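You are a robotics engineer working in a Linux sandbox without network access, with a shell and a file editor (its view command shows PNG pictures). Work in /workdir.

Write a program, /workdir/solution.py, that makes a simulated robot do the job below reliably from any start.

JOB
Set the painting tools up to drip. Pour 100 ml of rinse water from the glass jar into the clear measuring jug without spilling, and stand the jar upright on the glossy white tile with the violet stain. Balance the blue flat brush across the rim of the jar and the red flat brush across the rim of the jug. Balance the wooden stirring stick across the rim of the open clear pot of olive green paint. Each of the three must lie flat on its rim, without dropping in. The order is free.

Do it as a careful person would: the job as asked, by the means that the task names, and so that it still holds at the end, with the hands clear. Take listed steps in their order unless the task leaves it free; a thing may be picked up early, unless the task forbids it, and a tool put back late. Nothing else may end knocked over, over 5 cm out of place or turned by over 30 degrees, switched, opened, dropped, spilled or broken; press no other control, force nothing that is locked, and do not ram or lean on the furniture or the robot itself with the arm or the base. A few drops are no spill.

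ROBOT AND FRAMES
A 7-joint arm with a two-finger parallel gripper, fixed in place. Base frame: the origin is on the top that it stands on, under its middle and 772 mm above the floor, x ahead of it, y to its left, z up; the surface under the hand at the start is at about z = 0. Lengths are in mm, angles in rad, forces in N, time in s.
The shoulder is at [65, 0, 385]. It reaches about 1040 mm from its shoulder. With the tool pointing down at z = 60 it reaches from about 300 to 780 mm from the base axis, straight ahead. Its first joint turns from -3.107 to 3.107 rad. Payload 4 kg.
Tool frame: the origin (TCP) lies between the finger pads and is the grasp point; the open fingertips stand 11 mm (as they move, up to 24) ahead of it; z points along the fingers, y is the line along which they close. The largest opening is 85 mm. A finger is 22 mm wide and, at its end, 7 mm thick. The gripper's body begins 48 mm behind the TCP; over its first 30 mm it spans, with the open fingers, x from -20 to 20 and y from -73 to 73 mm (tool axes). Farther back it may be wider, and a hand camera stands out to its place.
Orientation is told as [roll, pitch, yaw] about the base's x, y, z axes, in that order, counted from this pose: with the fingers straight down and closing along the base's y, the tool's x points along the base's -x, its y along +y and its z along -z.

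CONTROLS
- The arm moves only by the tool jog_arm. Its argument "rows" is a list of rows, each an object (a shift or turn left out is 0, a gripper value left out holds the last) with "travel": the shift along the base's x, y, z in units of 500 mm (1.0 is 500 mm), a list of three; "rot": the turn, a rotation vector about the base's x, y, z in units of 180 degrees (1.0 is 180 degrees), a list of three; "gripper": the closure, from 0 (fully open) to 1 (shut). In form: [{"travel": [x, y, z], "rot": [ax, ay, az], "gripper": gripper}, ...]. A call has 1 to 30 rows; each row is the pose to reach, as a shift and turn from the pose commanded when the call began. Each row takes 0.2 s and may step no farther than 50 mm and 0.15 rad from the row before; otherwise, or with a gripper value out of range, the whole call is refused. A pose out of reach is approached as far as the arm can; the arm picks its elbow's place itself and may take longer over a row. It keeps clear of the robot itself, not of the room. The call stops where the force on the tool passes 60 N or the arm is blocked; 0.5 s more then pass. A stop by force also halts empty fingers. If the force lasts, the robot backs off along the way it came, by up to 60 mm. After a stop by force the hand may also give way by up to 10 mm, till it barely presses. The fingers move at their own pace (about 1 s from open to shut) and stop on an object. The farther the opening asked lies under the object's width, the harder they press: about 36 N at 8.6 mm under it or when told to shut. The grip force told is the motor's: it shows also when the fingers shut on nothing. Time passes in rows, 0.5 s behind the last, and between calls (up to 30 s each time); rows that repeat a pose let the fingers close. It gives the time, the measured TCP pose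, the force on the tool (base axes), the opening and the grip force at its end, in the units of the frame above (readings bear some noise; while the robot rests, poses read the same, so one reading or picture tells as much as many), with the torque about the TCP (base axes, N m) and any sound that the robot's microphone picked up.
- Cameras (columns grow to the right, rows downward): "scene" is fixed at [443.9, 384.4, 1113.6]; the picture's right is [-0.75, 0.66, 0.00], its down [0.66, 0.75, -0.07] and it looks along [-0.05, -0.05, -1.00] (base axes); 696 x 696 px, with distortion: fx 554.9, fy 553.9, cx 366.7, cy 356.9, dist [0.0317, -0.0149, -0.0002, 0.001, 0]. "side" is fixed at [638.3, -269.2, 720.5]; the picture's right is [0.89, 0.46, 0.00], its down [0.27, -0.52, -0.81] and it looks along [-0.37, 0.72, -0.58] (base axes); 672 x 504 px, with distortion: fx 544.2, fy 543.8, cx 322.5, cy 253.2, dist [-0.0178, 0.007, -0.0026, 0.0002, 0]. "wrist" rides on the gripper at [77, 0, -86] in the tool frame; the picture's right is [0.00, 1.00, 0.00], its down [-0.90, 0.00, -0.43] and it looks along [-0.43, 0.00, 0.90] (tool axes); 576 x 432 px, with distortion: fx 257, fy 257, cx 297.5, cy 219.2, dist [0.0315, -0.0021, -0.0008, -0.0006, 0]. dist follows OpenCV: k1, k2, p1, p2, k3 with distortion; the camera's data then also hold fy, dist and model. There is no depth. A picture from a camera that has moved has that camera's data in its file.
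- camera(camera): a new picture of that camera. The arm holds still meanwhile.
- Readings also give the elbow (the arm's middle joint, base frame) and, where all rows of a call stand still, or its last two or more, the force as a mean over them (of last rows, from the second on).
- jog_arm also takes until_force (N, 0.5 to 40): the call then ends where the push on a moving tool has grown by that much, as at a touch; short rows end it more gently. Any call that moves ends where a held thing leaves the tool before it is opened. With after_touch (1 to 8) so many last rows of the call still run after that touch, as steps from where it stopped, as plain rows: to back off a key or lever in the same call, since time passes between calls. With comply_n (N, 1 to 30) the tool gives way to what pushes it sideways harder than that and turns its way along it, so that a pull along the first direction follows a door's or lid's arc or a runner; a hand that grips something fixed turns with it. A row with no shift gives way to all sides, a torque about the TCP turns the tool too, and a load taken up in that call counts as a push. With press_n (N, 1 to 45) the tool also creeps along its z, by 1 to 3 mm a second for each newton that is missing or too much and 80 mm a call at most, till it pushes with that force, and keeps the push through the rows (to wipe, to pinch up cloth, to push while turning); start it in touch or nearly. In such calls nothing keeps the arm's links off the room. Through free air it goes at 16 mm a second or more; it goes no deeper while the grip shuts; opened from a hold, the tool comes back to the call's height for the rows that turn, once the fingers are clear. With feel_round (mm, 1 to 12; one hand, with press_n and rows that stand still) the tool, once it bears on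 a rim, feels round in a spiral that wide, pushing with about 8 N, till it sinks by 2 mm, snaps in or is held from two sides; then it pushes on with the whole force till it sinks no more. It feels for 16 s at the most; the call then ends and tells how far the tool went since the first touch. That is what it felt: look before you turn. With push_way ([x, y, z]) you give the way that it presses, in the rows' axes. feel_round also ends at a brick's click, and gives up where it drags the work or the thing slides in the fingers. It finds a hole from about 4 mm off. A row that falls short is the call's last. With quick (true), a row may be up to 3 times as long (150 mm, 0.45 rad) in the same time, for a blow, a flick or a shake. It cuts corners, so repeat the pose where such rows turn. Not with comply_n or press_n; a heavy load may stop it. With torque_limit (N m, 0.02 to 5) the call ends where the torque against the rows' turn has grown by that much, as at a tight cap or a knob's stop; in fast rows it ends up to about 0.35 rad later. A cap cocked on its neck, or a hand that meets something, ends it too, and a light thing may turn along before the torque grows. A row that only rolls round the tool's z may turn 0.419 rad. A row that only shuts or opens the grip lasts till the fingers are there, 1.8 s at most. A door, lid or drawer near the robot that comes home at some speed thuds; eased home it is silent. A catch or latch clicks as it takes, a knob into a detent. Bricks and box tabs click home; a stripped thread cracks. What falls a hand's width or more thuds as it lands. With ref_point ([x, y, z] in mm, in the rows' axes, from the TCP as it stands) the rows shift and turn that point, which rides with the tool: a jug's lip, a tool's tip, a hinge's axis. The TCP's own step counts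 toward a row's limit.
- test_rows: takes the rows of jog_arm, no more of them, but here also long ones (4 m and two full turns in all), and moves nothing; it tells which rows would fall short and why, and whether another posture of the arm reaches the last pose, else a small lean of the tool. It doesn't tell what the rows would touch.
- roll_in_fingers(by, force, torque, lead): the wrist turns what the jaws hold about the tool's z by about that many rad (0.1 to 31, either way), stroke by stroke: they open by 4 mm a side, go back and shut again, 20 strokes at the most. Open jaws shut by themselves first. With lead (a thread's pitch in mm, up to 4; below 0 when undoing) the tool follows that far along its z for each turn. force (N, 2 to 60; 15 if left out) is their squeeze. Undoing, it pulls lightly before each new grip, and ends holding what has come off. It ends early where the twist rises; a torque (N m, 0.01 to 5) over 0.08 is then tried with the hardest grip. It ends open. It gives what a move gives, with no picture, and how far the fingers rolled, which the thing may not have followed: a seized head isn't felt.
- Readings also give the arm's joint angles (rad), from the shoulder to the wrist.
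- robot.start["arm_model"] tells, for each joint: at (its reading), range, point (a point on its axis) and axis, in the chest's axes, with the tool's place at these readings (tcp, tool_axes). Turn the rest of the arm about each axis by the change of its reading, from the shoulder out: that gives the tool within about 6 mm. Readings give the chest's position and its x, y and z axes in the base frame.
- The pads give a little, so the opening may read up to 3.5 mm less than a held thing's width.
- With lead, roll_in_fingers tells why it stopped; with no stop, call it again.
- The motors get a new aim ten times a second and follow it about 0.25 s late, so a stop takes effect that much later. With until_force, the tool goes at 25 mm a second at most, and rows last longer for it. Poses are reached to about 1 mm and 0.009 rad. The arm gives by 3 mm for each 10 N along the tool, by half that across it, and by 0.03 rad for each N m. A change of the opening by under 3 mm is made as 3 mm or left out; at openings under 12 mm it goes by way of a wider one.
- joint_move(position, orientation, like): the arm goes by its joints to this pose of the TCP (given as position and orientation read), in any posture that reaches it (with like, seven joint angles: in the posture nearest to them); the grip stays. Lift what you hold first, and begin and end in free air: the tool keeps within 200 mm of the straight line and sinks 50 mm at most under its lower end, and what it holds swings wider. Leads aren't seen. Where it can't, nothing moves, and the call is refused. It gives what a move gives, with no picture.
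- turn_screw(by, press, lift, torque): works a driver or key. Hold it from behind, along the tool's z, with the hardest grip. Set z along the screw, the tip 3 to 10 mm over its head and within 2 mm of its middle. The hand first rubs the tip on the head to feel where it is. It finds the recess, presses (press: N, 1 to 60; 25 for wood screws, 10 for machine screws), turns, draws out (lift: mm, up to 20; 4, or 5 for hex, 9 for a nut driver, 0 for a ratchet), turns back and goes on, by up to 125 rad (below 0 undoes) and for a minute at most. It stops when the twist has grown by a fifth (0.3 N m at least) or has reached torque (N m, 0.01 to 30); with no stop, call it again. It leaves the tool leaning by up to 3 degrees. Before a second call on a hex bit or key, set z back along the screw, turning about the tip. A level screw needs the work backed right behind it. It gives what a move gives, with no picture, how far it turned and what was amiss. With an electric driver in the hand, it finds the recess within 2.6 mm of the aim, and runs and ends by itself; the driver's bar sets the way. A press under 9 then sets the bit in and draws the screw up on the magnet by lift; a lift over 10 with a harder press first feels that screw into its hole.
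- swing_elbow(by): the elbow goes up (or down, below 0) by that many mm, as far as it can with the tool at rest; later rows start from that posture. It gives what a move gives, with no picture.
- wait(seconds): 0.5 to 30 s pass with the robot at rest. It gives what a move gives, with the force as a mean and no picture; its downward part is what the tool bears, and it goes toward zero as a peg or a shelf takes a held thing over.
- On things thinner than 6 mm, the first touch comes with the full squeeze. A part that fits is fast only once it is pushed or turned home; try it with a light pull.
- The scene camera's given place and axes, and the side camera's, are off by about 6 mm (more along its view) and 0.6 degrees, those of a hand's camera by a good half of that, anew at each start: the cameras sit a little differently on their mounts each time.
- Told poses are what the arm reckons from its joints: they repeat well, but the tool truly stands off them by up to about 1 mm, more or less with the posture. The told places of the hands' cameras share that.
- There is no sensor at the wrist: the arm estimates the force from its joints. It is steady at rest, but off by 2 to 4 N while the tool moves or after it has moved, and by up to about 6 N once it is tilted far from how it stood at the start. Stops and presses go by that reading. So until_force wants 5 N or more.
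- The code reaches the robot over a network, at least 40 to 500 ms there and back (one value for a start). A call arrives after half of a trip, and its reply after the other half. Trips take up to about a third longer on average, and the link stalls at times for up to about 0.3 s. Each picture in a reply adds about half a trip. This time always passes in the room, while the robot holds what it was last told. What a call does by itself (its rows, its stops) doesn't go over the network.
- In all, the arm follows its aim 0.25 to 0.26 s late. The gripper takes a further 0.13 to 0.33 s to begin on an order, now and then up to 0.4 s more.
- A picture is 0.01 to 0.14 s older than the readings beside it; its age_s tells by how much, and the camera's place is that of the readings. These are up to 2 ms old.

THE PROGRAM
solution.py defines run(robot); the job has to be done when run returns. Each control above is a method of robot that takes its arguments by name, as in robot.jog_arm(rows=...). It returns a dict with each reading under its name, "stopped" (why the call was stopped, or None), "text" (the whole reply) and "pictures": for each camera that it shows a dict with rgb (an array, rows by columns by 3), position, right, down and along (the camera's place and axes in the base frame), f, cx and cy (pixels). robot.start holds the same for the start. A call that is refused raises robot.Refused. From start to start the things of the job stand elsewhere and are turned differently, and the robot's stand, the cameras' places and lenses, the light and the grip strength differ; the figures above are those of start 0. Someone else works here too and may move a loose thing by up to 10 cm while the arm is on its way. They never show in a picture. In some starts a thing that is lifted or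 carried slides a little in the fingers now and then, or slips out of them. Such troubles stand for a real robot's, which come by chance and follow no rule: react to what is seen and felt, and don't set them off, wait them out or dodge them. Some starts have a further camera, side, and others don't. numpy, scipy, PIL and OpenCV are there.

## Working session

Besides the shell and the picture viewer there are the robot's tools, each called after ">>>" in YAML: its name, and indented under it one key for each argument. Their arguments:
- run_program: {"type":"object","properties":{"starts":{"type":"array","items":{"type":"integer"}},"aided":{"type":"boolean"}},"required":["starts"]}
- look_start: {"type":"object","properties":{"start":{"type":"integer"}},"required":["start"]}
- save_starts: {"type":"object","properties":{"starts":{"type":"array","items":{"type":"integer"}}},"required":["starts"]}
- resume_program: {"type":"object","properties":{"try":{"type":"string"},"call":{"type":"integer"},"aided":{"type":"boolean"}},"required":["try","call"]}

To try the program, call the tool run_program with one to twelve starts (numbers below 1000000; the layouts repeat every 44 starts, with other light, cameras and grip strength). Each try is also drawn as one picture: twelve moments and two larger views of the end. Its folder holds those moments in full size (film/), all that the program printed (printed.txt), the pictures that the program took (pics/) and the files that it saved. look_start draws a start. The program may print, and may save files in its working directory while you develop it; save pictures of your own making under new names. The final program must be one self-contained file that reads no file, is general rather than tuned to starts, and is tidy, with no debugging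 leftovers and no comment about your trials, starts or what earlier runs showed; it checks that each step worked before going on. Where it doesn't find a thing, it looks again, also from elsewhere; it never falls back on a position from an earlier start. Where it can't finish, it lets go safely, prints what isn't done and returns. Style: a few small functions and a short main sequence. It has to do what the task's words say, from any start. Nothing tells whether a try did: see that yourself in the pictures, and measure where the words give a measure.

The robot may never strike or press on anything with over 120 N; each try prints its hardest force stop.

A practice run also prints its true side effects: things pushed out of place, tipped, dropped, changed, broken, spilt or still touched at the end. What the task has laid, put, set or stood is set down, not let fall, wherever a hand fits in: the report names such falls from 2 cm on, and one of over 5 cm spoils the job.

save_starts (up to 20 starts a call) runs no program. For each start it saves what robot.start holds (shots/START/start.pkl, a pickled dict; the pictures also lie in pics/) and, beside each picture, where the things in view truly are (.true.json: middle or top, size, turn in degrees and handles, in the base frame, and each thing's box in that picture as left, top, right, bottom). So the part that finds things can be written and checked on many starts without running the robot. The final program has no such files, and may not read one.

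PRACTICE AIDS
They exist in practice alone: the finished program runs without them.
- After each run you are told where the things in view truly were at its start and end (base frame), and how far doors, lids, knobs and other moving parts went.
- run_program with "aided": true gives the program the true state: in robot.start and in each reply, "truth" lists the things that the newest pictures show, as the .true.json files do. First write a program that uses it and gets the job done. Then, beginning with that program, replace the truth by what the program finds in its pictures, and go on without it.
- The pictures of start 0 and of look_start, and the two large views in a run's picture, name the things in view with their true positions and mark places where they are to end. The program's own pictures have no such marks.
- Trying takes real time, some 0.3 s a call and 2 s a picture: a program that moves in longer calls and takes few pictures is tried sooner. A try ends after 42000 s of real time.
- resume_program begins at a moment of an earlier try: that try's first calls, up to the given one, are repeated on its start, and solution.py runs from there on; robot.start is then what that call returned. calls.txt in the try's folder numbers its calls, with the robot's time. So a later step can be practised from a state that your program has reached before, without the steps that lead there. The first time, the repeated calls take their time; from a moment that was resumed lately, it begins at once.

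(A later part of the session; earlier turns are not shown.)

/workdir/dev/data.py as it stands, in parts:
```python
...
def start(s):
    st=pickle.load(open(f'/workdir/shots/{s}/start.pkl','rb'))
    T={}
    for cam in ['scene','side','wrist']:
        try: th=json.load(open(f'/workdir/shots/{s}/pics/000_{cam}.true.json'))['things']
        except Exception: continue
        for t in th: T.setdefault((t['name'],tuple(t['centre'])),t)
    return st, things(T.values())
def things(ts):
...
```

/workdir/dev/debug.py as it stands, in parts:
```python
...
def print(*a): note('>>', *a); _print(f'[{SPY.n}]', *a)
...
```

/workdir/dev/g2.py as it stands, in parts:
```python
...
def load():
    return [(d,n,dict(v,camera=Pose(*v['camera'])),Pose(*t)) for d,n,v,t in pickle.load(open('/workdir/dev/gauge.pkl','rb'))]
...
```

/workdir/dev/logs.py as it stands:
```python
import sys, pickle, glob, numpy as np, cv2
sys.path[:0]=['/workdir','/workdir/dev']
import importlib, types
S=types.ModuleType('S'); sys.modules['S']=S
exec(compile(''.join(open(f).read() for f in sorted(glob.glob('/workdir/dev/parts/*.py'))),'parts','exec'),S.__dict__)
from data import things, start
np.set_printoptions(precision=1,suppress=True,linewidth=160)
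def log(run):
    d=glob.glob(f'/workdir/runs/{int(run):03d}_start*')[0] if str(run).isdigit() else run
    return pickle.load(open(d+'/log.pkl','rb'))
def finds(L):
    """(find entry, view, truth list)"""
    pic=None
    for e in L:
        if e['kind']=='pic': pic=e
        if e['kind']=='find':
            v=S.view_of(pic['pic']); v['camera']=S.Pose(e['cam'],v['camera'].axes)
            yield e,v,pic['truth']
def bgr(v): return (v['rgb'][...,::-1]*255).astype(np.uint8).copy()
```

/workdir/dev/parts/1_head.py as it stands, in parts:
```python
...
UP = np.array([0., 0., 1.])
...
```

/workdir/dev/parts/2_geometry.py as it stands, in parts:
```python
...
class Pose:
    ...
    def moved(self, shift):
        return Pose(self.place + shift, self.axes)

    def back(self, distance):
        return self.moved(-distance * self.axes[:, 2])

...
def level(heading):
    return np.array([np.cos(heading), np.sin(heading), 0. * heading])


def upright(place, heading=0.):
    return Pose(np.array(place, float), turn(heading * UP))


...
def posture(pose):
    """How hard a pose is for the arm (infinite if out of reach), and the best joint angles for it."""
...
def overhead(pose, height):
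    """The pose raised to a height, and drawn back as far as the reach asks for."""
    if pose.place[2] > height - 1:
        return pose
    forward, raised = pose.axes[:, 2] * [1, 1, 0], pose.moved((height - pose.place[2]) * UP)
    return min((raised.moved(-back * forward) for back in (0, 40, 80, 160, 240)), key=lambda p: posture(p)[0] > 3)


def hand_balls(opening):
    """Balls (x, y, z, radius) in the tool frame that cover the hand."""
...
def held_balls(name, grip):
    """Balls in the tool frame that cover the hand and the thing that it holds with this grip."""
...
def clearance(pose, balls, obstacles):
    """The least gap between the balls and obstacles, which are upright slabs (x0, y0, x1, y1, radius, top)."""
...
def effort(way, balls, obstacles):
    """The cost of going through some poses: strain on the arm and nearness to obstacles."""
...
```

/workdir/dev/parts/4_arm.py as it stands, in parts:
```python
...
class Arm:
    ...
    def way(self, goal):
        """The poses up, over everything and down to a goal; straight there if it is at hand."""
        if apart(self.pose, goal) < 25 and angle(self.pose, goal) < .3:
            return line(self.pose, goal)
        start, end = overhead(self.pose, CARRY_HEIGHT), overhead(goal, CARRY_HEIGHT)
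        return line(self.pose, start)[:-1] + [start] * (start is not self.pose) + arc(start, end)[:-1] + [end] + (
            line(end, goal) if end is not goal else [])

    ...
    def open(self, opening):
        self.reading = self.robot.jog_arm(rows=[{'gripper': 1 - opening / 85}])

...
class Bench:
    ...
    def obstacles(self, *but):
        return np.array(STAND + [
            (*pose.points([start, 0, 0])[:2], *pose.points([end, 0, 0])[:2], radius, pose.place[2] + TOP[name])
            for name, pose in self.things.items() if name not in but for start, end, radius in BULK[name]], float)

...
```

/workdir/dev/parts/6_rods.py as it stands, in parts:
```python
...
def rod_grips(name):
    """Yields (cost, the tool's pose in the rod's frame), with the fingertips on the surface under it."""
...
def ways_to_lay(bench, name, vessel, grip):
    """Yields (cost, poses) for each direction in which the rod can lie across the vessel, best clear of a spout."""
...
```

View /workdir/view/m.png

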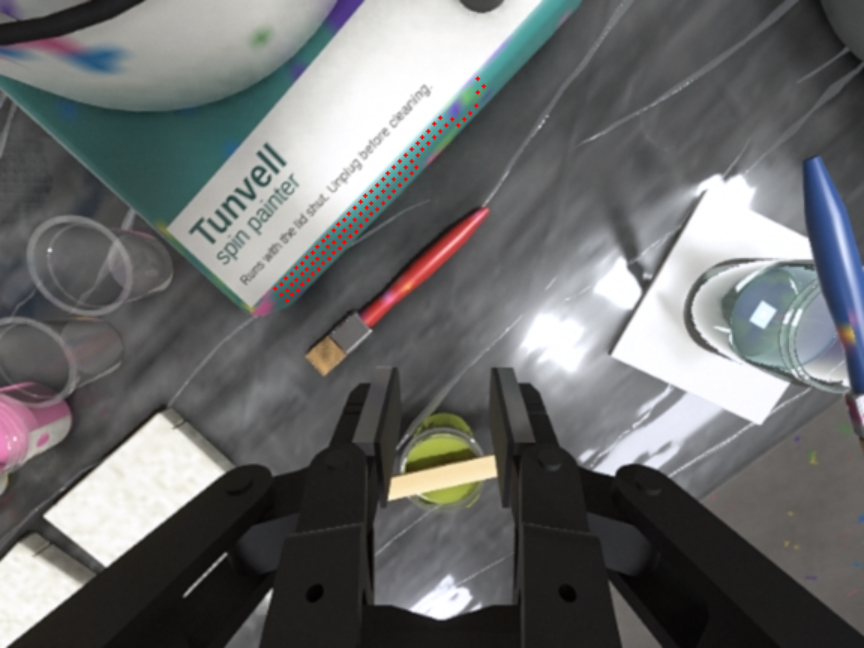

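```bash
cd /workdir/dev; cat > t_red2.py <<'E'
from logs import *
from S import *
p,h,C=pickle.load(open('red20.pkl','rb')); st,T=start(20)
class B(Bench):
    def __init__(s): pass
b=B(); b.things={k:upright([*p_,0],y) for k,(p_,y) in T.items()}
b.things['red']=upright(p,h); b.things['jug'].place[:2]+=25*level(.14)[:2]
b.things['jar']=upright([281,119,8]); b.things['blue']=upright([281,119,108],1.); b.things['stick']=upright([541,40,54],.8)
O=np.vstack([b.obstacles('red'),C])
for cost,grip in rod_grips('red'):
    if abs(grip.place[0]-15)>14: continue
    lay=min(c+effort(w[-1:],held_balls('red',grip),b.obstacles('red','jug')) for c,w in ways_to_lay(b,'red','jug',grip))
    if lay==np.inf: continue
    g=b.things['red']@grip; way=[g.moved(30*UP).back(70),g.moved(30*UP),g]; way=[overhead(way[0],250)]+way
    print(grip.place,'pitch %.0f roll %.0f dir %+.0f'%(np.degrees(np.arcsin(-grip.axes[2,2])),np.degrees(np.arcsin(grip.axes[2,1])),np.sign(grip.axes[0,2])),'lay %.1f'%lay,'strain',np.array([posture(x)[0] for x in way]),'gap %.0f'%clearance(g,hand_balls(30),O))
E
python t_red2.py
```

```text
[21.7 -8.6 23.6] pitch 46 roll 20 dir -1 lay 1.8 strain [inf 1.2 0.5 0.5] gap -12
[21.7  8.6 23.6] pitch 46 roll -20 dir -1 lay 1.8 strain [inf 1.1 0.6 0.6] gap 3
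[ 4.9 -4.2 23.5] pitch 41 roll -10 dir +1 lay 1.8 strain [inf inf inf inf] gap -14
[ 4.9  4.2 23.5] pitch 41 roll 10 dir +1 lay 1.8 strain [inf inf inf inf] gap -0
[ 4.9 -8.2 22.5] pitch 39 roll -20 dir +1 lay 1.5 strain [inf inf 0.7 0.5] gap -13
[ 4.9  8.2 22.5] pitch 39 roll 20 dir +1 lay 1.5 strain [inf inf inf inf] gap 15
[25.1 -0.  23.9] pitch 42 roll 0 dir -1 lay 1.3 strain [inf inf 1.3 1.3] gap -7
[10.1 -0.  23.9] pitch 42 roll 0 dir -1 lay 1.9 strain [inf inf 1.1 1.1] gap -13
[25.1 -4.2 23.5] pitch 41 roll 10 dir -1 lay 1.1 strain [inf inf  1.  1.] gap -14
[10.1 -4.2 23.5] pitch 41 roll 10 dir -1 lay 1.7 strain [inf inf 0.9 0.9] gap -14
[25.1  4.2 23.5] pitch 41 roll -10 dir -1 lay 1.1 strain [inf inf 1.4 1.4] gap -0
[10.1  4.2 23.5] pitch 41 roll -10 dir -1 lay 1.7 strain [inf inf 1.2 1.2] gap -3
[25.1 -8.2 22.5] pitch 39 roll 20 dir -1 lay 0.6 strain [inf inf 1.  1.2] gap -14
[10.1 -8.2 22.5] pitch 39 roll 20 dir -1 lay 1.0 strain [inf inf 0.8 0.8] gap -14
[25.1  8.2 22.5] pitch 39 roll -20 dir -1 lay 0.7 strain [inf inf 1.1 1.1] gap 7
[10.1  8.2 22.5] pitch 39 roll -20 dir -1 lay 1.0 strain [inf inf 0.9 0.9] gap 6
[ 2.1  0.  22.5] pitch 35 roll 0 dir +1 lay 1.2 strain [inf inf inf inf] gap -13
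[ 2.1 -3.9 22.1] pitch 34 roll -10 dir +1 lay 1.0 strain [inf inf inf inf] gap -12
[ 2.1  3.9 22.1] pitch 34 roll 10 dir +1 lay 1.0 strain [inf inf inf inf] gap -3
[ 2.1 -7.7 21.1] pitch 33 roll -20 dir +1 lay 0.9 strain [inf inf inf inf] gap -12
[ 2.1  7.7 21.1] pitch 33 roll 20 dir +1 lay 0.8 strain [inf inf inf inf] gap 10
[27.9 -0.  22.5] pitch 35 roll 0 dir -1 lay 1.0 strain [inf inf inf inf] gap -8
[12.9 -0.  22.5] pitch 35 roll 0 dir -1 lay 1.0 strain [inf inf inf inf] gap -12
[27.9 -3.9 22.1] pitch 34 roll 10 dir -1 lay 1.0 strain [inf inf inf inf] gap -14
[12.9 -3.9 22.1] pitch 34 roll 10 dir -1 lay 1.0 strain [inf inf inf inf] gap -13
[27.9  3.9 22.1] pitch 34 roll -10 dir -1 lay 1.0 strain [inf inf inf inf] gap 2
[12.9  3.9 22.1] pitch 34 roll -10 dir -1 lay 1.0 strain [inf inf inf inf] gap -7
[27.9 -7.7 21.1] pitch 33 roll 20 dir -1 lay 0.4 strain [inf inf inf inf] gap -14
[12.9 -7.7 21.1] pitch 33 roll 20 dir -1 lay 0.7 strain [inf inf inf inf] gap -14
[27.9  7.7 21.1] pitch 33 roll -20 dir -1 lay 0.4 strain [inf inf inf inf] gap 12
[12.9  7.7 21.1] pitch 33 roll -20 dir -1 lay 0.7 strain [inf inf inf inf] gap 7
```

```bash
cd /workdir/dev; wc -l parts/*; cat parts/1_head.py parts/2_geometry.py
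```

```text
   30 parts/1_head.py
  178 parts/2_geometry.py
  181 parts/3_vision.py
  241 parts/4_arm.py
  167 parts/5_jar.py
   68 parts/6_rods.py
   61 parts/7_main.py
  926 total
"""Pours 100 ml from the jar into the jug, stands the jar on the tile, and lays the two
brushes and the stick across their rims. Lengths are in mm, volumes in ml."""
from contextlib import suppress
from dataclasses import dataclass
from itertools import cycle, islice, product

import cv2
import numpy as np
from scipy.ndimage import map_coordinates
from scipy.optimize import brentq, minimize
from scipy.spatial.transform import Rotation

AMOUNT = 100
UP = np.array([0., 0., 1.])
DEGREE = np.pi / 180
TRAVEL_HEIGHT, CARRY_HEIGHT = 310, 250
JAR_PITCH, ROD_OPENING = 35 * DEGREE, 30

# The things, each in its own frame: the origin under its middle, x toward the jug's spout or a brush's head.
TOP = {'jar': 100, 'jug': 145, 'pot': 54, 'tile': 8, 'stick': 3, 'blue': 16, 'red': 16}
BULK = {'jar': [(0, 0, 40)], 'jug': [(0, 0, 59), (-90, 62, 12)], 'pot': [(0, 0, 34)], 'tile': [(0, 0, 90)],
        'stick': [(-70, 70, 9)], 'blue': [(-90, 90, 10)], 'red': [(-90, 90, 10)]}
SEAT = {'stick': 0, 'blue': 12, 'red': 5}  # the place on each rod that is to lie over the middle of its vessel
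JAR_BORE, JAR_MOUTH, JAR_RIM, JAR_DEPTH = 37., 33.5, 37.2, 94.


class Trouble(Exception):
    """A step has not worked."""


# ---------------------------------------------------------------- geometry and reach

@dataclass
class Pose:
    place: np.ndarray
    axes: np.ndarray

    def __matmul__(self, other):
        return Pose(self.points(other.place), self.axes @ other.axes)

    def points(self, local):
        return np.asarray(local, float) @ self.axes.T + self.place

    def inverse(self):
        return Pose(-self.place @ self.axes, self.axes.T)

    def moved(self, shift):
        return Pose(self.place + shift, self.axes)

    def back(self, distance):
        return self.moved(-distance * self.axes[:, 2])

    @property
    def heading(self):
        return np.arctan2(self.axes[1, 0], self.axes[0, 0])


def turn(vector):
    return Rotation.from_rotvec(vector).as_matrix()


def level(heading):
    return np.array([np.cos(heading), np.sin(heading), 0. * heading])


def upright(place, heading=0.):
    return Pose(np.array(place, float), turn(heading * UP))


def tool_axes(heading, pitch):
    """Fingers toward the heading and pitched down from the level, the camera on top."""
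    ahead = np.cos(pitch) * level(heading) - np.sin(pitch) * UP
    top = np.sin(pitch) * level(heading) + np.cos(pitch) * UP
    return np.column_stack([top, np.cross(ahead, top), ahead])


def ramp(values, low, high):
    return np.clip((values - low) / (high - low), 0, 1)


SHOULDER = np.array([60., 0., 385.])
UPPER_ARM, FOREARM, WRIST_TO_TOOL = 420.8, 314.3, 309.5
JOINT_LIMITS = np.array([3.05, 2.2, 3.05, 2.53, 2.2, 2.04, 3.05])
STAND = [(15, -30, 15, 110, 105, 100), (110, -125, 110, 205, 10, 100), (-80, 205, 110, 205, 10, 100),
         (-80, -125, 110, -125, 10, 100), (60, 0, 60, 0, 70, 460), (-52, 167, -52, 167, 45, 2000)]


def bearing(place):
    return np.arctan2(place[1] - SHOULDER[1], place[0] - SHOULDER[0])


def apart(one, other):
    return np.hypot(*(one.place - other.place)[:2])


def rotation(start, end):
    return Rotation.from_matrix(end.axes @ start.axes.T).as_rotvec()


def angle(one, other):
    return np.linalg.norm(rotation(one, other))


def line(start, end, step=40., swing=.12, count=1):
    """Poses on the straight way from one pose to another."""
    shift, vector = end.place - start.place, rotation(start, end)
    count = int(np.ceil(max(count, np.linalg.norm(shift) / step, np.linalg.norm(vector) / swing)))
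    return [Pose(start.place + share * shift, turn(share * vector) @ start.axes)
            for share in np.arange(1, count + 1) / count]


def arc(start, end, step=40., swing=.12):
    """Poses on a way on which the wrist goes round the shoulder, not past it."""
    wrists = [pose.back(WRIST_TO_TOOL).place for pose in (start, end)]
    radii, bearings = np.transpose([(np.hypot(*(wrist - SHOULDER)[:2]), bearing(wrist)) for wrist in wrists])
    poses = []
    for share, pose in zip(np.linspace(0, 1, 61), [start] + line(start, end, count=60)):
        wrist = SHOULDER + np.interp(share, [0, 1], radii) * level(np.interp(share, [0, 1], bearings))
        poses.append(pose.moved((wrist - pose.back(WRIST_TO_TOOL).place) * [1, 1, 0]))
    stride = max(np.linalg.norm(np.diff([pose.place for pose in poses], axis=0), axis=1).max() / step,
                 angle(start, end) / 60 / swing, 1 / 60)
    return poses[:0:-int(1 / stride)][::-1]


def posture(pose):
    """How hard a pose is for the arm (infinite if out of reach), and the best joint angles for it."""
    reach = pose.back(WRIST_TO_TOOL).place - SHOULDER
    span = np.linalg.norm(reach)
    if span > 727 or np.hypot(*reach[:2]) < 230:
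        return np.inf, None
    ahead, side = reach / span, level(bearing(reach + SHOULDER) + np.pi / 2)
    swivel = np.linspace(-1, 1, 21)[:, None]
    along = (UPPER_ARM ** 2 - FOREARM ** 2 + span ** 2) / (2 * span)
    elbow = along * ahead + np.sqrt(UPPER_ARM ** 2 - along ** 2) * (
        np.cos(swivel) * np.cross(ahead, side) + np.sin(swivel) * side)
    upper, fore = elbow / UPPER_ARM, (reach - elbow) / FOREARM
    hinge = np.cross(upper, fore)
    hinge /= np.linalg.norm(hinge, axis=1, keepdims=True)
    upper_axes, fore_axes = (np.stack([np.cross(hinge, link), hinge, link], -1) for link in (upper, fore))
    angles = np.column_stack([euler(upper_axes), np.arccos((upper * fore).sum(1)),
                              euler(fore_axes.transpose(0, 2, 1) @ (pose.axes * [-1, -1, 1]))]) * [1, 1, -1, 1, -1, 1, -1]
    angles = np.vstack([angles, angles * [1, 1, 1, 1, 1, -1, 1] + np.pi * np.array([0, 0, 0, 0, 1, 0, 1])])
    angles = (angles + np.pi) % (2 * np.pi) - np.pi
    slack = JOINT_LIMITS - abs(angles)
    strain = (np.tile(swivel[:, 0], 2) ** 2 + (ramp(slack, .6, 0) ** 2).sum(1) + .03 * (angles[:, [4, 6]] ** 2).sum(1)
              + ramp(span, 700, 727) + np.where(slack.min(1) < .1, np.inf, 0))
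    return strain.min(), angles[strain.argmin()]


def euler(axes):
    """The turns about z, y and z that make up each of these orientations."""
    return np.column_stack([np.arctan2(axes[:, 1, 2], axes[:, 0, 2]), np.arccos(np.clip(axes[:, 2, 2], -1, 1)),
                            np.arctan2(axes[:, 2, 1], -axes[:, 2, 0])])


def overhead(pose, height):
    """The pose raised to a height, and drawn back as far as the reach asks for."""
    if pose.place[2] > height - 1:
        return pose
    forward, raised = pose.axes[:, 2] * [1, 1, 0], pose.moved((height - pose.place[2]) * UP)
    return min((raised.moved(-back * forward) for back in (0, 40, 80, 160, 240)), key=lambda p: posture(p)[0] > 3)


def hand_balls(opening):
    """Balls (x, y, z, radius) in the tool frame that cover the hand."""
    half = opening / 2
    tip = [(x, half + 3, z, 5) for x in (-7, 0, 7) for z in (9, 19)]
    side = np.array(tip + [(0, half + 6, -10, 13), (0, half + 19, -30, 14), (0, half / 2 + 36, -48, 14),
                           (0, half / 5 + 52, -70, 14), (58, 28, -156, 28)])
    middle = [(0, 0, -80, 33), (0, 0, -125, 42), (0, 0, -180, 42), (0, 0, -240, 45), (0, 0, -310, 55),
              (-42, 0, -103, 24), (84, 0, -100, 22)]
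    return np.vstack([side, side * [1, -1, 1, 1], middle])


def held_balls(name, grip):
    """Balls in the tool frame that cover the hand and the thing that it holds with this grip."""
    if name == 'jar':
        opening, middles = 80, [31 * level(a) + z * UP for a in np.arange(12) * np.pi / 6 for z in (9, 50, 91)]
    else:
        opening, middles = ROD_OPENING, [(x, 0, 9) for x in np.linspace(*BULK[name][0][:2], 11)]
    return np.vstack([hand_balls(opening), np.column_stack([grip.inverse().points(middles), [10] * len(middles)])])


def clearance(pose, balls, obstacles):
    """The least gap between the balls and obstacles, which are upright slabs (x0, y0, x1, y1, radius, top)."""
    middles = pose.points(balls[:, :3])[:, None]
    start, run = obstacles[:, :2], obstacles[:, 2:4] - obstacles[:, :2]
    offset = middles[..., :2] - start
    share = np.clip((offset * run).sum(-1) / ((run * run).sum(-1) + 1e-9), 0, 1)
    beside = np.linalg.norm(offset - share[..., None] * run, axis=-1) - obstacles[:, 4]
    return (np.hypot(np.maximum(beside, 0), np.maximum(middles[..., 2] - obstacles[:, 5], 0)) - balls[:, 3:]).min()


def effort(way, balls, obstacles):
    """The cost of going through some poses: strain on the arm and nearness to obstacles."""
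    strain = max(posture(pose)[0] for pose in way)
    if strain == np.inf:
        return strain
    steps = way[:1] + [pose for start, end in zip(way, way[1:]) for pose in line(start, end, 30, .3)]
    gap = min(clearance(pose, balls, obstacles) for pose in steps)
    return strain + 4 * ramp(gap, 25, 0) ** 2 - 5 * min(gap, 0) if gap > -3 else np.inf


def ranked(options):
    """The feasible ones of some (cost, plan) pairs, the cheapest first."""
    return [plan for cost, plan in sorted(options, key=lambda option: option[0]) if cost < np.inf]
```

```bash
cd /workdir/dev; cat parts/3_vision.py
```

```text
# ---------------------------------------------------------------- pictures

def view_of(picture, shift=0.):
    """A picture without its colour cast, from 0 to 1, with its camera's place corrected by a shift."""
    rgb = picture['rgb'].astype(np.float32) + 1
    cast = rgb / rgb.mean(2, keepdims=True)
    cast = np.median(cast[abs(cast - 1).max(2) < .2], 0)
    camera = Pose(np.add(picture['position'], shift), np.transpose([picture[k] for k in ('right', 'down', 'along')]))
    return dict(picture, camera=camera, rgb=np.minimum(rgb * cast.max() / cast / 256, 1), hidden=np.zeros(rgb.shape[:2]))


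def project(view, points):
    """The columns and rows at which points are seen."""
    rays = view['camera'].inverse().points(points)
    x, y = np.moveaxis(np.clip(rays[..., :2] / np.maximum(rays[..., 2:], 1), -2, 2), -1, 0)
    k1, k2, p1, p2, k3 = view['dist']
    r2 = x * x + y * y
    gain = 1 + r2 * (k1 + r2 * (k2 + r2 * k3))
    column = view['cx'] + view['f'] * (x * gain + 2 * p1 * x * y + p2 * (r2 + 2 * x * x))
    row = view['cy'] + view['fy'] * (y * gain + 2 * p2 * x * y + p1 * (r2 + 2 * y * y))
    return np.stack([column, row], -1).astype(np.float32)


def silhouette(view, outline):
    """The pixels that lie within an outline."""
    return cv2.fillPoly(np.zeros(view['rgb'].shape[:2]), [np.int32(project(view, outline))], 1)


def square(half, step):
    """A level grid of points round the origin."""
    ticks = step * np.arange(-(half // step), half // step + 1.)
    return np.stack(np.meshgrid(ticks, ticks, 0., indexing='ij'), -1)[:, :, 0]


def detect(view, cue, grid):
    """How strongly a cue shows at each point of a grid; nothing where it is out of sight."""
    pixels = project(view, grid)
    found = cue(cv2.remap(view['rgb'], pixels, None, cv2.INTER_LINEAR, borderMode=cv2.BORDER_REPLICATE))
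    found[cv2.remap(view['hidden'], pixels, None, cv2.INTER_NEAREST, borderValue=1) > 0] = 0
    return found


def tint(hue, spread, palest, deepest=1.):
    def cue(rgb):
        h, s, v = cv2.split(cv2.cvtColor(rgb, cv2.COLOR_RGB2HSV))
        return (ramp(abs((h - hue + 180) % 360 - 180), spread, spread / 2) * ramp(s, palest / 2, palest)
                * ramp(s, deepest * 1.3, deepest) * ramp(v, .1, .25))
    return cue


def white(rgb):
    return ramp(rgb.min(2), .3, .9)


def violet(rgb):
    """Even a trace of violet on a white ground, which is all that overexposure leaves."""
    red, green, blue = cv2.split(cv2.GaussianBlur(rgb, (0, 0), 1))
    return ramp(np.minimum(red, blue) - green, .004, .025) * ramp(cv2.blur(rgb.min(2), (35, 35)), .55, .75)


def edges(rgb):
    """Edge directions as vectors of twice their angle, alike for faint and strong edges."""
    along_x, along_y = np.gradient(cv2.GaussianBlur(np.log(rgb.mean(2) + .05), (0, 0), .8))
    return doubled(along_x, along_y) / (cv2.GaussianBlur(along_x ** 2 + along_y ** 2, (0, 0), 1) + .008 ** 2)[..., None]


def doubled(x, y):
    return np.dstack([x * x - y * y, 2 * x * y])


def disc(radius):
    return lambda x, y: np.hypot(x, y) - radius


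def box(start, end, half_width):
    return lambda x, y: np.maximum(np.maximum(start - x, x - end), abs(y) - half_width)


def jug_rim(x, y):
    return np.hypot(x, y) - 57.5 - 13.5 * np.exp(-(np.arctan2(y, x) / .33) ** 2)


# For each thing: the turn in degrees after which it looks the same, the score that counts as seen,
# and its parts as (height, cue, signed distance from the part's outline, weight).
BRISTLES = (6, tint(35, 16, .3), box(70, 97, 11), .3)
SQUARE, SLAT = box(-75, 75, 75), box(-75, 75, 9)
LOOKS = {
    'jar': (0, .5, [(100, edges, disc(35.3), .6), (3, edges, disc(38), .25), (40, tint(175, 50, .08, .3), disc(37), .15)]),
    'jug': (360, .4, [(145, edges, jug_rim, .55), (3, edges, disc(48), .3), (137, edges, box(-91, -50, 10), .15)]),
    'pot': (0, .4, [(46, tint(71, 11, .25), disc(33), 1)]),
    'tile': (90, .25, [(8, white, SQUARE, .25), (8, edges, SQUARE, .35), (8, violet, disc(15), .4)]),
    'stain': (0, .15, [(8, violet, disc(15), 1)]),
    'stick': (180, .42, [(3, tint(45, 40, .1, .45), SLAT, .35), (3, white, SLAT, .3), (3, edges, SLAT, .35)]),
    'blue': (360, .5, [(8, tint(223, 24, .35), box(-93, 40, 6.5), .7), BRISTLES]),
    'red': (360, .5, [(8, tint(0, 24, .4), box(-93, 40, 6.5), .7), BRISTLES]),
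}
TEMPLATE_HALF = 110


def template(cue, outline, heading, step):
    x, y, _ = np.moveaxis(square(TEMPLATE_HALF, step) @ turn(heading * UP), -1, 0)
    distance = outline(x, y)
    if cue is edges:
        band = np.exp(-(distance / 2.5) ** 2)[..., None]
        return np.float32(band * doubled(*np.gradient(distance, step)) / band.sum())
    inside = ramp(distance, step / 2, -step / 2)
    around = (distance < 10) - inside
    return np.float32(inside / inside.sum() - around / around.sum())


def sightings(name, view, near, reach, step=1, swing=180, swing_step=8):
    """Yields (score, pose) of the best matches of a thing within reach of a pose and at its height."""
    period, _, parts = LOOKS[name]
    count = min(swing, period / 2) // swing_step
    grid = near.place + square(reach + TEMPLATE_HALF, step)
    maps = [np.float32(detect(view, cue, grid + height * UP)) for height, cue, _, _ in parts]
    best, headings = -np.inf, 0.
    for heading in near.heading + DEGREE * swing_step * np.arange(-count, count + 1):
        score = sum(weight * cv2.matchTemplate(found, template(cue, outline, heading, step), cv2.TM_CCORR)
                    for found, (_, cue, outline, weight) in zip(maps, parts))
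        best, headings = np.maximum(best, score), np.where(score > best, heading, headings)
    places = near.place + square(reach, step)
    while True:
        peak = np.unravel_index(best.argmax(), best.shape)
        yield best[peak], upright(places[peak], headings[peak])
        best[np.linalg.norm(places - places[peak], axis=-1) < 80] = -1


def find(name, view, near, reach, share=1.):
    """The pose of a thing in a picture that shows at least this share of it, or None."""
    _, rough = next(sightings(name, view, near, reach))
    score, pose = next(sightings(name, view, rough, 12, swing=6, swing_step=1))
    return pose if score > share * LOOKS[name][1] else None


def ring(radius, count=180):
    return radius * level(np.arange(count) * 2 * np.pi / count).T


def fit_ring(view, shade, steps, guess, rise):
    """The middle of the circle, within `rise` above and below a pose, where a shade changes most.
    Steps holds a (radius, rating of the shade's fall from inside to outside) for each edge."""
    half = 1.2 * np.linalg.norm(guess.place - view['camera'].place) / view['f']

    def shades(middles, radius):
        pixels = project(view, middles[..., None, :] + ring(radius) @ guess.axes.T)
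        return map_coordinates(shade, [pixels[..., 1], pixels[..., 0]], order=1, mode='nearest')

    def misfit(middles):
        falls = [rating(shades(middles, radius - half) - shades(middles, radius + half)) for radius, rating in steps]
        return -np.tanh(np.nan_to_num(falls, nan=.3)).mean((0, -1))

    layers = [guess.place + square(8, 1).reshape(-1, 3) + z * UP for z in np.arange(-rise, rise + 1, 1.5)]
    starts = sorted((layer[misfit(layer).argmin()] for layer in layers), key=misfit)[:8]
    fits = [minimize(misfit, start, method='Nelder-Mead', tol=.01, options={'initial_simplex': start + np.eye(4, 3) / 2})
            for start in starts]
    best = min(fits, key=lambda fit: fit.fun)
    if best.fun > -.35:
        raise Trouble('the rim of the jar or the edge of its water cannot be seen')
    return best.x


def jar_rim(view, jar):
    """The middle of the rim of the jar, whose pose is roughly known."""
    shade = np.log(cv2.GaussianBlur(view['rgb'], (0, 0), .6).mean(2) + .04) / .35
    return fit_ring(view, shade, [(JAR_RIM, np.abs), (JAR_MOUTH, np.negative)], jar @ upright(TOP['jar'] * UP), 12)


def water_surface(view, rim):
    """The middle of the water's surface, which is bluer than the bare wall, as seen through the jar's mouth."""
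    red, _, blue = cv2.split(cv2.GaussianBlur(view['rgb'], (0, 0), .8) + .04)
    shade = np.where(silhouette(view, rim + ring(JAR_MOUTH - 1.5)), np.log(blue / red) / .05, np.nan)
    return fit_ring(view, shade, [(JAR_BORE, np.positive)], upright(rim - 52 * UP), 36)


def clutter(view, near):
    """Obstacles for the teal spin painter, as far as it is seen round a place."""
    grid = near * [1, 1, 0] + 25 * UP + square(150, 3)
    teal = cv2.medianBlur(np.uint8(detect(view, tint(175, 30, .4), grid) > .5), 3)
    return [(x, y, x, y, 2, 72) for x, y, _ in grid[::2, ::2][teal[::2, ::2] > 0]]
```

```bash
cd /workdir/dev; cat parts/4_arm.py parts/5_jar.py
```

```text
# ---------------------------------------------------------------- the robot and what it knows

CAMERA = np.array([77., 0., -86.])
FINGERS_DOWN = np.array([-1, 1, -1])


class Arm:
    """The robot, the pose last commanded, and what it holds: a name, and the tool's pose in that thing's frame."""

    def __init__(self, robot):
        self.robot, self.reading = robot, robot.start
        self.pose = self.measured()
        self.held = self.grip = self.taken_at = None
        self.camera_shift = np.zeros(3)

    def measured(self):
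        axes = Rotation.from_euler('xyz', self.reading['orientation']).as_matrix() * FINGERS_DOWN
        return Pose(np.array(self.reading['position'], float), axes)

    def rows(self, poses):
        return [{'travel': ((pose.place - self.pose.place) / 500).tolist(),
                 'rot': (rotation(self.pose, pose) / np.pi).tolist()} for pose in poses]

    def reaches(self, poses):
        """Whether the arm can go through these poses from its posture."""
        some = poses[::-int(np.ceil(len(poses) / 30))][::-1]
        return 'fall short' not in self.robot.test_rows(rows=self.rows(some))['text']

    def follow(self, poses, **feel):
        """Goes through the poses; tells whether a touch that was asked for ended the move."""
        for first in range(0, len(poses), 30):
            part = poses[first:first + 30]
            self.reading = self.robot.jog_arm(rows=self.rows(part), **feel)
            stopped = self.reading['stopped']
            if stopped or 'out of reach' in self.reading['text']:
                self.pose = self.measured()
                if feel and 'as was asked' in str(stopped):
                    return True
                raise Trouble(stopped or 'a pose is out of reach')
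            self.pose = part[-1]
        return False

    def go(self, pose, step=40., **feel):
        return pose is not self.pose and self.follow(line(self.pose, pose, step), **feel)

    def way(self, goal):
        """The poses up, over everything and down to a goal; straight there if it is at hand."""
        if apart(self.pose, goal) < 25 and angle(self.pose, goal) < .3:
            return line(self.pose, goal)
        start, end = overhead(self.pose, CARRY_HEIGHT), overhead(goal, CARRY_HEIGHT)
        return line(self.pose, start)[:-1] + [start] * (start is not self.pose) + arc(start, end)[:-1] + [end] + (
            line(end, goal) if end is not goal else [])

    def swing(self, pose, like):
        """Goes by the joints, into the posture that is best for another pose; tells whether there was such a way."""
        orientation = Rotation.from_matrix(pose.axes * FINGERS_DOWN).as_euler('xyz')
        try:
            self.reading = self.robot.joint_move(position=pose.place.tolist(), orientation=orientation.tolist(),
                                                 like=posture(like)[1].tolist())
        except self.robot.Refused:
            return False
        self.pose = self.measured() if self.reading['stopped'] else pose
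        if self.reading['stopped']:
            raise Trouble(self.reading['stopped'])
        return True

    def swing_over(self, goal):
        """Swings to a pose over the goal, if need be by way of an easy one."""
        self.rise()
        above, toward = overhead(goal, TRAVEL_HEIGHT), bearing(self.pose.place + goal.place)
        easy = Pose(SHOULDER + 500 * level(toward), tool_axes(toward, 80 * DEGREE))
        return self.swing(above, goal) or self.swing(easy, easy) and self.swing(above, goal)

    def travel(self, *goals):
        """Goes to the first goal that it can get to: row by row if that is near, or if it holds the jar."""
        for goal in goals:
            near = apart(self.pose, goal) < 250 and angle(self.pose, goal) < .6
            if not (self.held == 'jar' or near and self.reaches(self.way(goal))) and self.swing_over(goal):
                return self.go(goal)
            if self.reaches(self.way(goal)):
                return self.follow(self.way(goal))
        raise Trouble('the arm finds no way there')

    def rise(self):
        self.go(overhead(self.pose, CARRY_HEIGHT if self.held == 'jar' else TRAVEL_HEIGHT))

    def lower(self, goal, expected):
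        """Goes gently down to a pose, or to a touch on the last `expected` mm; tells whether it touched."""
        for force in (6, 10):
            early = goal.moved(expected * UP)
            if not self.go(early, step=5, until_force=force) or self.pose.place[2] < early.place[2] + 2:
                return self.go(goal, step=1, until_force=6)
        raise Trouble('something is in the way')

    def open(self, opening):
        self.reading = self.robot.jog_arm(rows=[{'gripper': 1 - opening / 85}])

    def close(self, name, grip):
        self.open(0)
        if not self.holds(name):
            raise Trouble(f'the fingers have missed the {name}')
        self.held, self.grip, self.taken_at = name, grip, self.pose

    def wait(self, seconds):
        self.reading = self.robot.wait(seconds=seconds)

    def holds(self, name):
        low, high = (73, 83) if name == 'jar' else (8, 22)
        return low < self.reading['finger_gap'] < high

    def look(self, settle=.5):
        self.wait(settle)
        if self.held and not self.holds(self.held):
            raise Trouble(f'the {self.held} has slipped out of the fingers')
        return view_of(self.robot.camera(camera='wrist')['pictures']['wrist'], self.pose.axes @ self.camera_shift)


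class Bench:
    """Where the things were last seen, and how much water the jar held."""

    def __init__(self, robot):
        self.arm = Arm(robot)
        self.things, self.clutter, self.wide_views, self.detours = {}, {}, [], cycle((0, 140, -140))
        self.view = self.middle = self.water_before = self.water = self.skew = None

    def obstacles(self, *but):
        return np.array(STAND + [
            (*pose.points([start, 0, 0])[:2], *pose.points([end, 0, 0])[:2], radius, pose.place[2] + TOP[name])
            for name, pose in self.things.items() if name not in but for start, end, radius in BULK[name]], float)

    def is_tile(self, pose):
        """A white square is the tile if it lies where that was, or if any picture shows the stain on it."""
        return ('tile' in self.things and apart(pose, self.things['tile']) < 130
                or any(find('stain', view, pose, 40) for view in [self.view, *self.wide_views]))

    def sight(self, name, near, reach=130, share=1.):
        """Looks for a thing from here, and notes its pose if it is seen."""
        self.view = self.arm.look()
        pose = find(name, self.view, near, reach, share)
        if not pose or name == 'tile' and not self.is_tile(pose):
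            return False
        self.things[name], self.clutter[name] = pose, clutter(self.view, pose.place) if name in SEAT else []
        return True

    def in_place(self, name):
        """Whether a thing that is partly hidden by the hand is still where it was seen."""
        self.view = self.arm.look()
        pose = find(name, self.view, self.things[name], 110, share=.5)
        return bool(pose) and apart(pose, self.things[name]) < 7

    def viewpoints(self, target, height=230, like=None):
        """Poses from which the camera sees a point past what is held, the easiest and steepest first."""
        held = self.arm.held
        gaze = (-.12, 0, 1) if held == 'jar' else (-.25, .42, 1) if held else (-.25, 0, 1)
        pitches = JAR_PITCH + np.linspace(0, safe_tilt(self.water), 4) if held == 'jar' else np.arange(40, 80, 12) * DEGREE
        options = []
        for heading, pitch in product(bearing(target) + np.arange(-120, 121, 30) * DEGREE, pitches):
            axes = tool_axes(heading, pitch)
            ray, offset = axes @ gaze / np.linalg.norm(gaze), axes @ CAMERA
            lowest = max(height, CARRY_HEIGHT) if held == 'jar' else height
            pose = Pose(target - offset + ray * (lowest + offset[2] - target[2]) / ray[2], axes)
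            cost = effort([pose], hand_balls(85), np.array(STAND)) + 4 * (1 + ray[2])
            options.append((cost + (angle(pose, like) if like else 0), pose))
        return ranked(options)

    def inspect(self, name, near, reach=130, looks=3, like=None):
        """Looks for a thing round a pose, from one side after another."""
        poses, eyes = self.viewpoints(near.place + TOP[name] * UP, like=like), []
        for _ in range(looks):
            self.arm.travel(*poses)
            if self.sight(name, near, reach):
                return True
            eyes.append(self.view['camera'].place)
            poses.sort(key=lambda pose: -min(110, *np.linalg.norm(eyes - pose.points(CAMERA), axis=1)))
        return False

    def overview(self):
        """Takes wide pictures of the bench, by the scene camera and from two high poses that differ each time."""
        views = [view_of(self.arm.robot.camera(camera='scene')['pictures']['scene'])]
        camera, aside = views[0]['camera'], next(self.detours)
        middle = camera.place - camera.axes[:, 2] * camera.place[2] / camera.axes[2, 2]
        self.middle = upright(middle, bearing(middle))
        for ahead in (-170, 170):
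            self.arm.travel(*self.viewpoints(self.middle.points([ahead, aside, 0]), 430))
            views.append(self.arm.look())
        self.wide_views = views

    def search(self, name):
        """Looks closely at the likeliest places in the wide pictures until it finds the thing."""
        matches = [match for view in self.wide_views for match in islice(sightings(name, view, self.middle, 650, 2), 4)]
        places = ranked((-score, pose) for score, pose in matches if self.viewpoints(pose.place + TOP[name] * UP))
        for _ in range(4):
            if places and self.inspect(name, places[0], 60, looks=2):
                return
            places = [pose for pose in places if apart(pose, places[0]) > 60]
        raise Trouble(f'the {name} is not found')

    def refind(self, name, like=None):
        if not self.inspect(name, self.things[name], like=like):
            self.overview()
            self.search(name)

    def best_way(self, name, ways):
        """The cheapest of the ways to a thing. ways() yields (cost, poses); the first pose is gone to from above."""
        arm = self.arm
        balls = held_balls(arm.held, arm.grip) if arm.held else hand_balls(85 if name == 'jar' else ROD_OPENING)
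        obstacles = np.vstack([self.obstacles(name, arm.held), *self.clutter[name]])
        options = ((cost + .2 * angle(arm.pose, way[0]) + effort([overhead(way[0], CARRY_HEIGHT)] + way, balls, obstacles), way)
                   for cost, way in ways())
        for way in ranked(options):
            if arm.held != 'jar' or arm.reaches(arm.way(way[0]) + way[1:]):
                return way
        raise Trouble(f'there is no free way to the {name}')

    def approach(self, name, ways):
        """Looks at a thing from above, and again after the first two poses of the way to it; gives the rest of that way."""
        for again in range(5):
            before = self.things[name]
            self.refind(name, like=self.best_way(name, ways)[0])
            way = self.best_way(name, ways)
            self.arm.travel(way[0])
            self.arm.follow(line(way[0], way[1], 20, .07))
            if self.in_place(name) or again and apart(before, self.things[name]) < 5:
                return way[2:]
            self.arm.follow(line(way[1], way[0], 20, .07))
        raise Trouble(f'the {name} does not stay in its place')

    def put_down(self, goal):
        """Sets the held thing down with the tool at this pose: the jar by touch, a rod just over its support."""
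        arm, name = self.arm, self.arm.held
        if not arm.lower(goal.moved((-14 if name == 'jar' else 1) * UP), 18 if name == 'jar' else 5) and name == 'jar':
            raise Trouble('the jar has not touched down')
        if not arm.holds(name):
            raise Trouble(f'the {name} has slipped out of the fingers')
        rest = goal @ arm.grip.inverse()
        arm.open(85 if name == 'jar' else arm.reading['finger_gap'] + 14)
        self.things[name], arm.held = upright(rest.place, rest.heading), None
        arm.go(arm.pose.moved(60 * UP).back(30), step=15)
        arm.open(85)


# ---------------------------------------------------------------- the jar

JAR_GRIP = Pose(np.array([-4., 0., 72.]), tool_axes(0., JAR_PITCH))
HEADINGS = np.arange(-120, 121, 15) * DEGREE
LIP_LEAD = 22
STILL_HEAD, POUR_HEAD = 2.9, 4.5


def tilt_for(water, head):
    """The tilt at which the jar keeps this much water, with its surface so many mm over the lip."""
    across = np.linspace(-1, 1, 201)

    def kept(tilt):
        depth = (JAR_MOUTH - JAR_BORE * across) * np.tan(tilt) - head / np.cos(tilt)
        return volume(np.average(np.clip(depth, 0, JAR_DEPTH), weights=np.sqrt(1 - across ** 2)))

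    return brentq(lambda tilt: kept(tilt) - np.clip(water, 20, 330), 0, 89 * DEGREE)


def volume(depth):
    """The water in the jar when its surface is this far under the rim."""
    return np.pi * JAR_BORE ** 2 * (JAR_DEPTH - depth) / 1000


def safe_tilt(water):
    return np.clip(tilt_for(water, STILL_HEAD) - 22 * DEGREE, 0, 30 * DEGREE)


def calibrate(bench):
    """Finds how the wrist camera sits on its mount, by looking at the jar's rim from three sides."""
    arm, jar, equations, rims = bench.arm, bench.things['jar'], [], []
    for heading in bearing(jar.place) + np.array([-90, 0, 90]) * DEGREE:
        arm.travel(*bench.viewpoints(jar.place + TOP['jar'] * UP, like=Pose(jar.place, tool_axes(heading, 76 * DEGREE))))
        if not bench.sight('jar', jar):
            bench.refind('jar')
            raise Trouble('the jar has moved')
        rims.append(jar_rim(bench.view, bench.things['jar']) - TOP['jar'] * UP)
        equations.append(np.hstack([np.eye(3, 2), -arm.pose.axes]))
    solution = np.linalg.lstsq(np.vstack(equations), np.hstack(rims), rcond=None)[0]
    if abs((equations @ solution - rims)[:, :2]).max() > 2.5:
        raise Trouble('the views of the jar do not agree')
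    arm.camera_shift = arm.camera_shift + solution[2:]


def gauge(bench):
    """Measures the water in the held jar, and how the jar sits in the fingers."""
    arm = bench.arm
    view, tool = arm.look(settle=1.5), arm.measured()
    rim = jar_rim(view, tool @ arm.grip.inverse())
    axis = rim - water_surface(view, rim)
    bench.water, axis = volume(np.linalg.norm(axis)), axis / np.linalg.norm(axis)
    if bench.skew is None:
        bench.skew = (axis - UP) @ tool.axes
    axes = turn(np.cross(UP, axis - tool.axes @ bench.skew)) @ turn(tool.heading * UP)
    arm.grip = Pose(rim - TOP['jar'] * axes[:, 2], axes).inverse() @ tool


def has_slid(bench):
    jar = bench.arm.measured() @ bench.arm.grip.inverse()
    return np.linalg.norm(jar_rim(bench.view, jar) - jar.points(TOP['jar'] * UP)) > 1.5


def take_jar(bench):
    arm = bench.arm

    def ways():
        jar = bench.things['jar']
        for heading in bearing(jar.place) + HEADINGS:
            grasp = upright(jar.place, heading) @ JAR_GRIP
            yield 0, [grasp.moved(100 * UP - 30 * level(heading)), grasp.moved(54 * UP - 15 * level(heading)), grasp]

    arm.open(85)
    grasp, = bench.approach('jar', ways)
    jar, camera = bench.things['jar'], bench.view['camera'].place
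    ray = jar_rim(bench.view, jar) - camera
    shift = camera + ray * (jar.place[2] + TOP['jar'] - camera[2]) / ray[2] - TOP['jar'] * UP - jar.place
    arm.go(arm.pose.moved(shift))
    if arm.go(grasp.moved(shift), step=5, until_force=9):
        raise Trouble('the fingers have met the jar')
    arm.close('jar', JAR_GRIP)
    bench.skew = None
    gauge(bench)
    bench.water_before = bench.water_before or bench.water
    arm.rise()


def tilted(arm, jug, heading, side, tilt, gap):
    """The tool's pose with the jar tilted over the jug, everything held a gap higher than its rim."""
    toward = level(heading + side)
    axes = turn(tilt * np.cross(UP, toward)) @ turn(heading * UP)
    lip = axes @ (JAR_MOUTH * level(side) + TOP['jar'] * UP)
    jar = Pose(jug.place + LIP_LEAD * toward - lip, axes)
    balls = hand_balls(80)
    lowest = min(jar.points(ring(40))[:, 2].min(), ((jar @ arm.grip).points(balls[:, :3])[:, 2] - balls[:, 3]).min())
    return (jar @ arm.grip).moved((TOP['jug'] + gap - lowest) * UP)


def pour_once(bench, amount):
    """Tilts the jar just so far, and so long, that the amount runs into the jug."""
    arm = bench.arm
    start = tilt_for(bench.water, STILL_HEAD) - 10 * DEGREE
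    end = tilt_for(bench.water - amount, np.interp(amount, [0, 50], [STILL_HEAD, POUR_HEAD]))
    tilts = [*np.arange(end, start, -2.5 * DEGREE)[::-1], *[end] * 3, *end - np.arange(1, 6) * 7 * DEGREE]

    def ways():
        jug = bench.things['jug']
        for heading, side in product(bearing(jug.place) + HEADINGS, np.arange(-90, 91, 15) * DEGREE):
            if posture(tilted(arm, jug, heading, side, end, 8))[0] < np.inf:
                yield side ** 2, [tilted(arm, jug, heading, side, tilts[-1], 25)] + [
                    tilted(arm, jug, heading, side, tilt, 8) for tilt in tilts]

    way = bench.approach('jug', ways)
    if not has_slid(bench):
        arm.follow(way)


def right_jar(arm):
    """Turns the held jar upright, at carrying height."""
    lean = np.cross((arm.pose @ arm.grip.inverse()).axes[:, 2], UP)
    vector = lean * np.arcsin(np.linalg.norm(lean)) / (np.linalg.norm(lean) + 1e-9)
    straight = Pose(arm.pose.place * [1, 1, 0] + min(arm.pose.place[2], CARRY_HEIGHT - 2) * UP, turn(vector) @ arm.pose.axes)
    arm.go(overhead(straight, CARRY_HEIGHT))


def pour(bench):
    if not bench.arm.held:
        take_jar(bench)
    for _ in range(5):
        gauge(bench)
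        missing = AMOUNT - (bench.water_before - bench.water)
        if missing < 6:
            print(f'poured {AMOUNT - missing:.0f} ml')
            return
        pour_once(bench, missing)
        right_jar(bench.arm)
    raise Trouble('too little water has run out')


def jar_is_on_tile(bench):
    jar, tile = bench.things['jar'], bench.things['tile']
    if bench.arm.held or jar.place[2] < 4:
        return False
    bench.refind('jar')
    if not bench.sight('tile', tile):
        bench.refind('tile')
    return abs(bench.things['tile'].inverse().points(bench.things['jar'].place)[:2]).max() < 38


def stand_jar(bench):
    arm = bench.arm

    def ways():
        tile = bench.things['tile']
        toward = bearing(tile.place)
        for heading, short in product(toward + HEADINGS, range(0, 33, 4)):
            goal = upright(tile.place + TOP['tile'] * UP - short * level(toward), heading) @ arm.grip
            yield (short / 15) ** 2, [goal.moved(60 * UP), goal.moved(25 * UP), goal]

    if jar_is_on_tile(bench):
        return
    if not arm.held:
        take_jar(bench)
    bench.put_down(bench.approach('tile', ways)[-1])
    if not jar_is_on_tile(bench):
        raise Trouble('the jar does not stand on the tile')
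```

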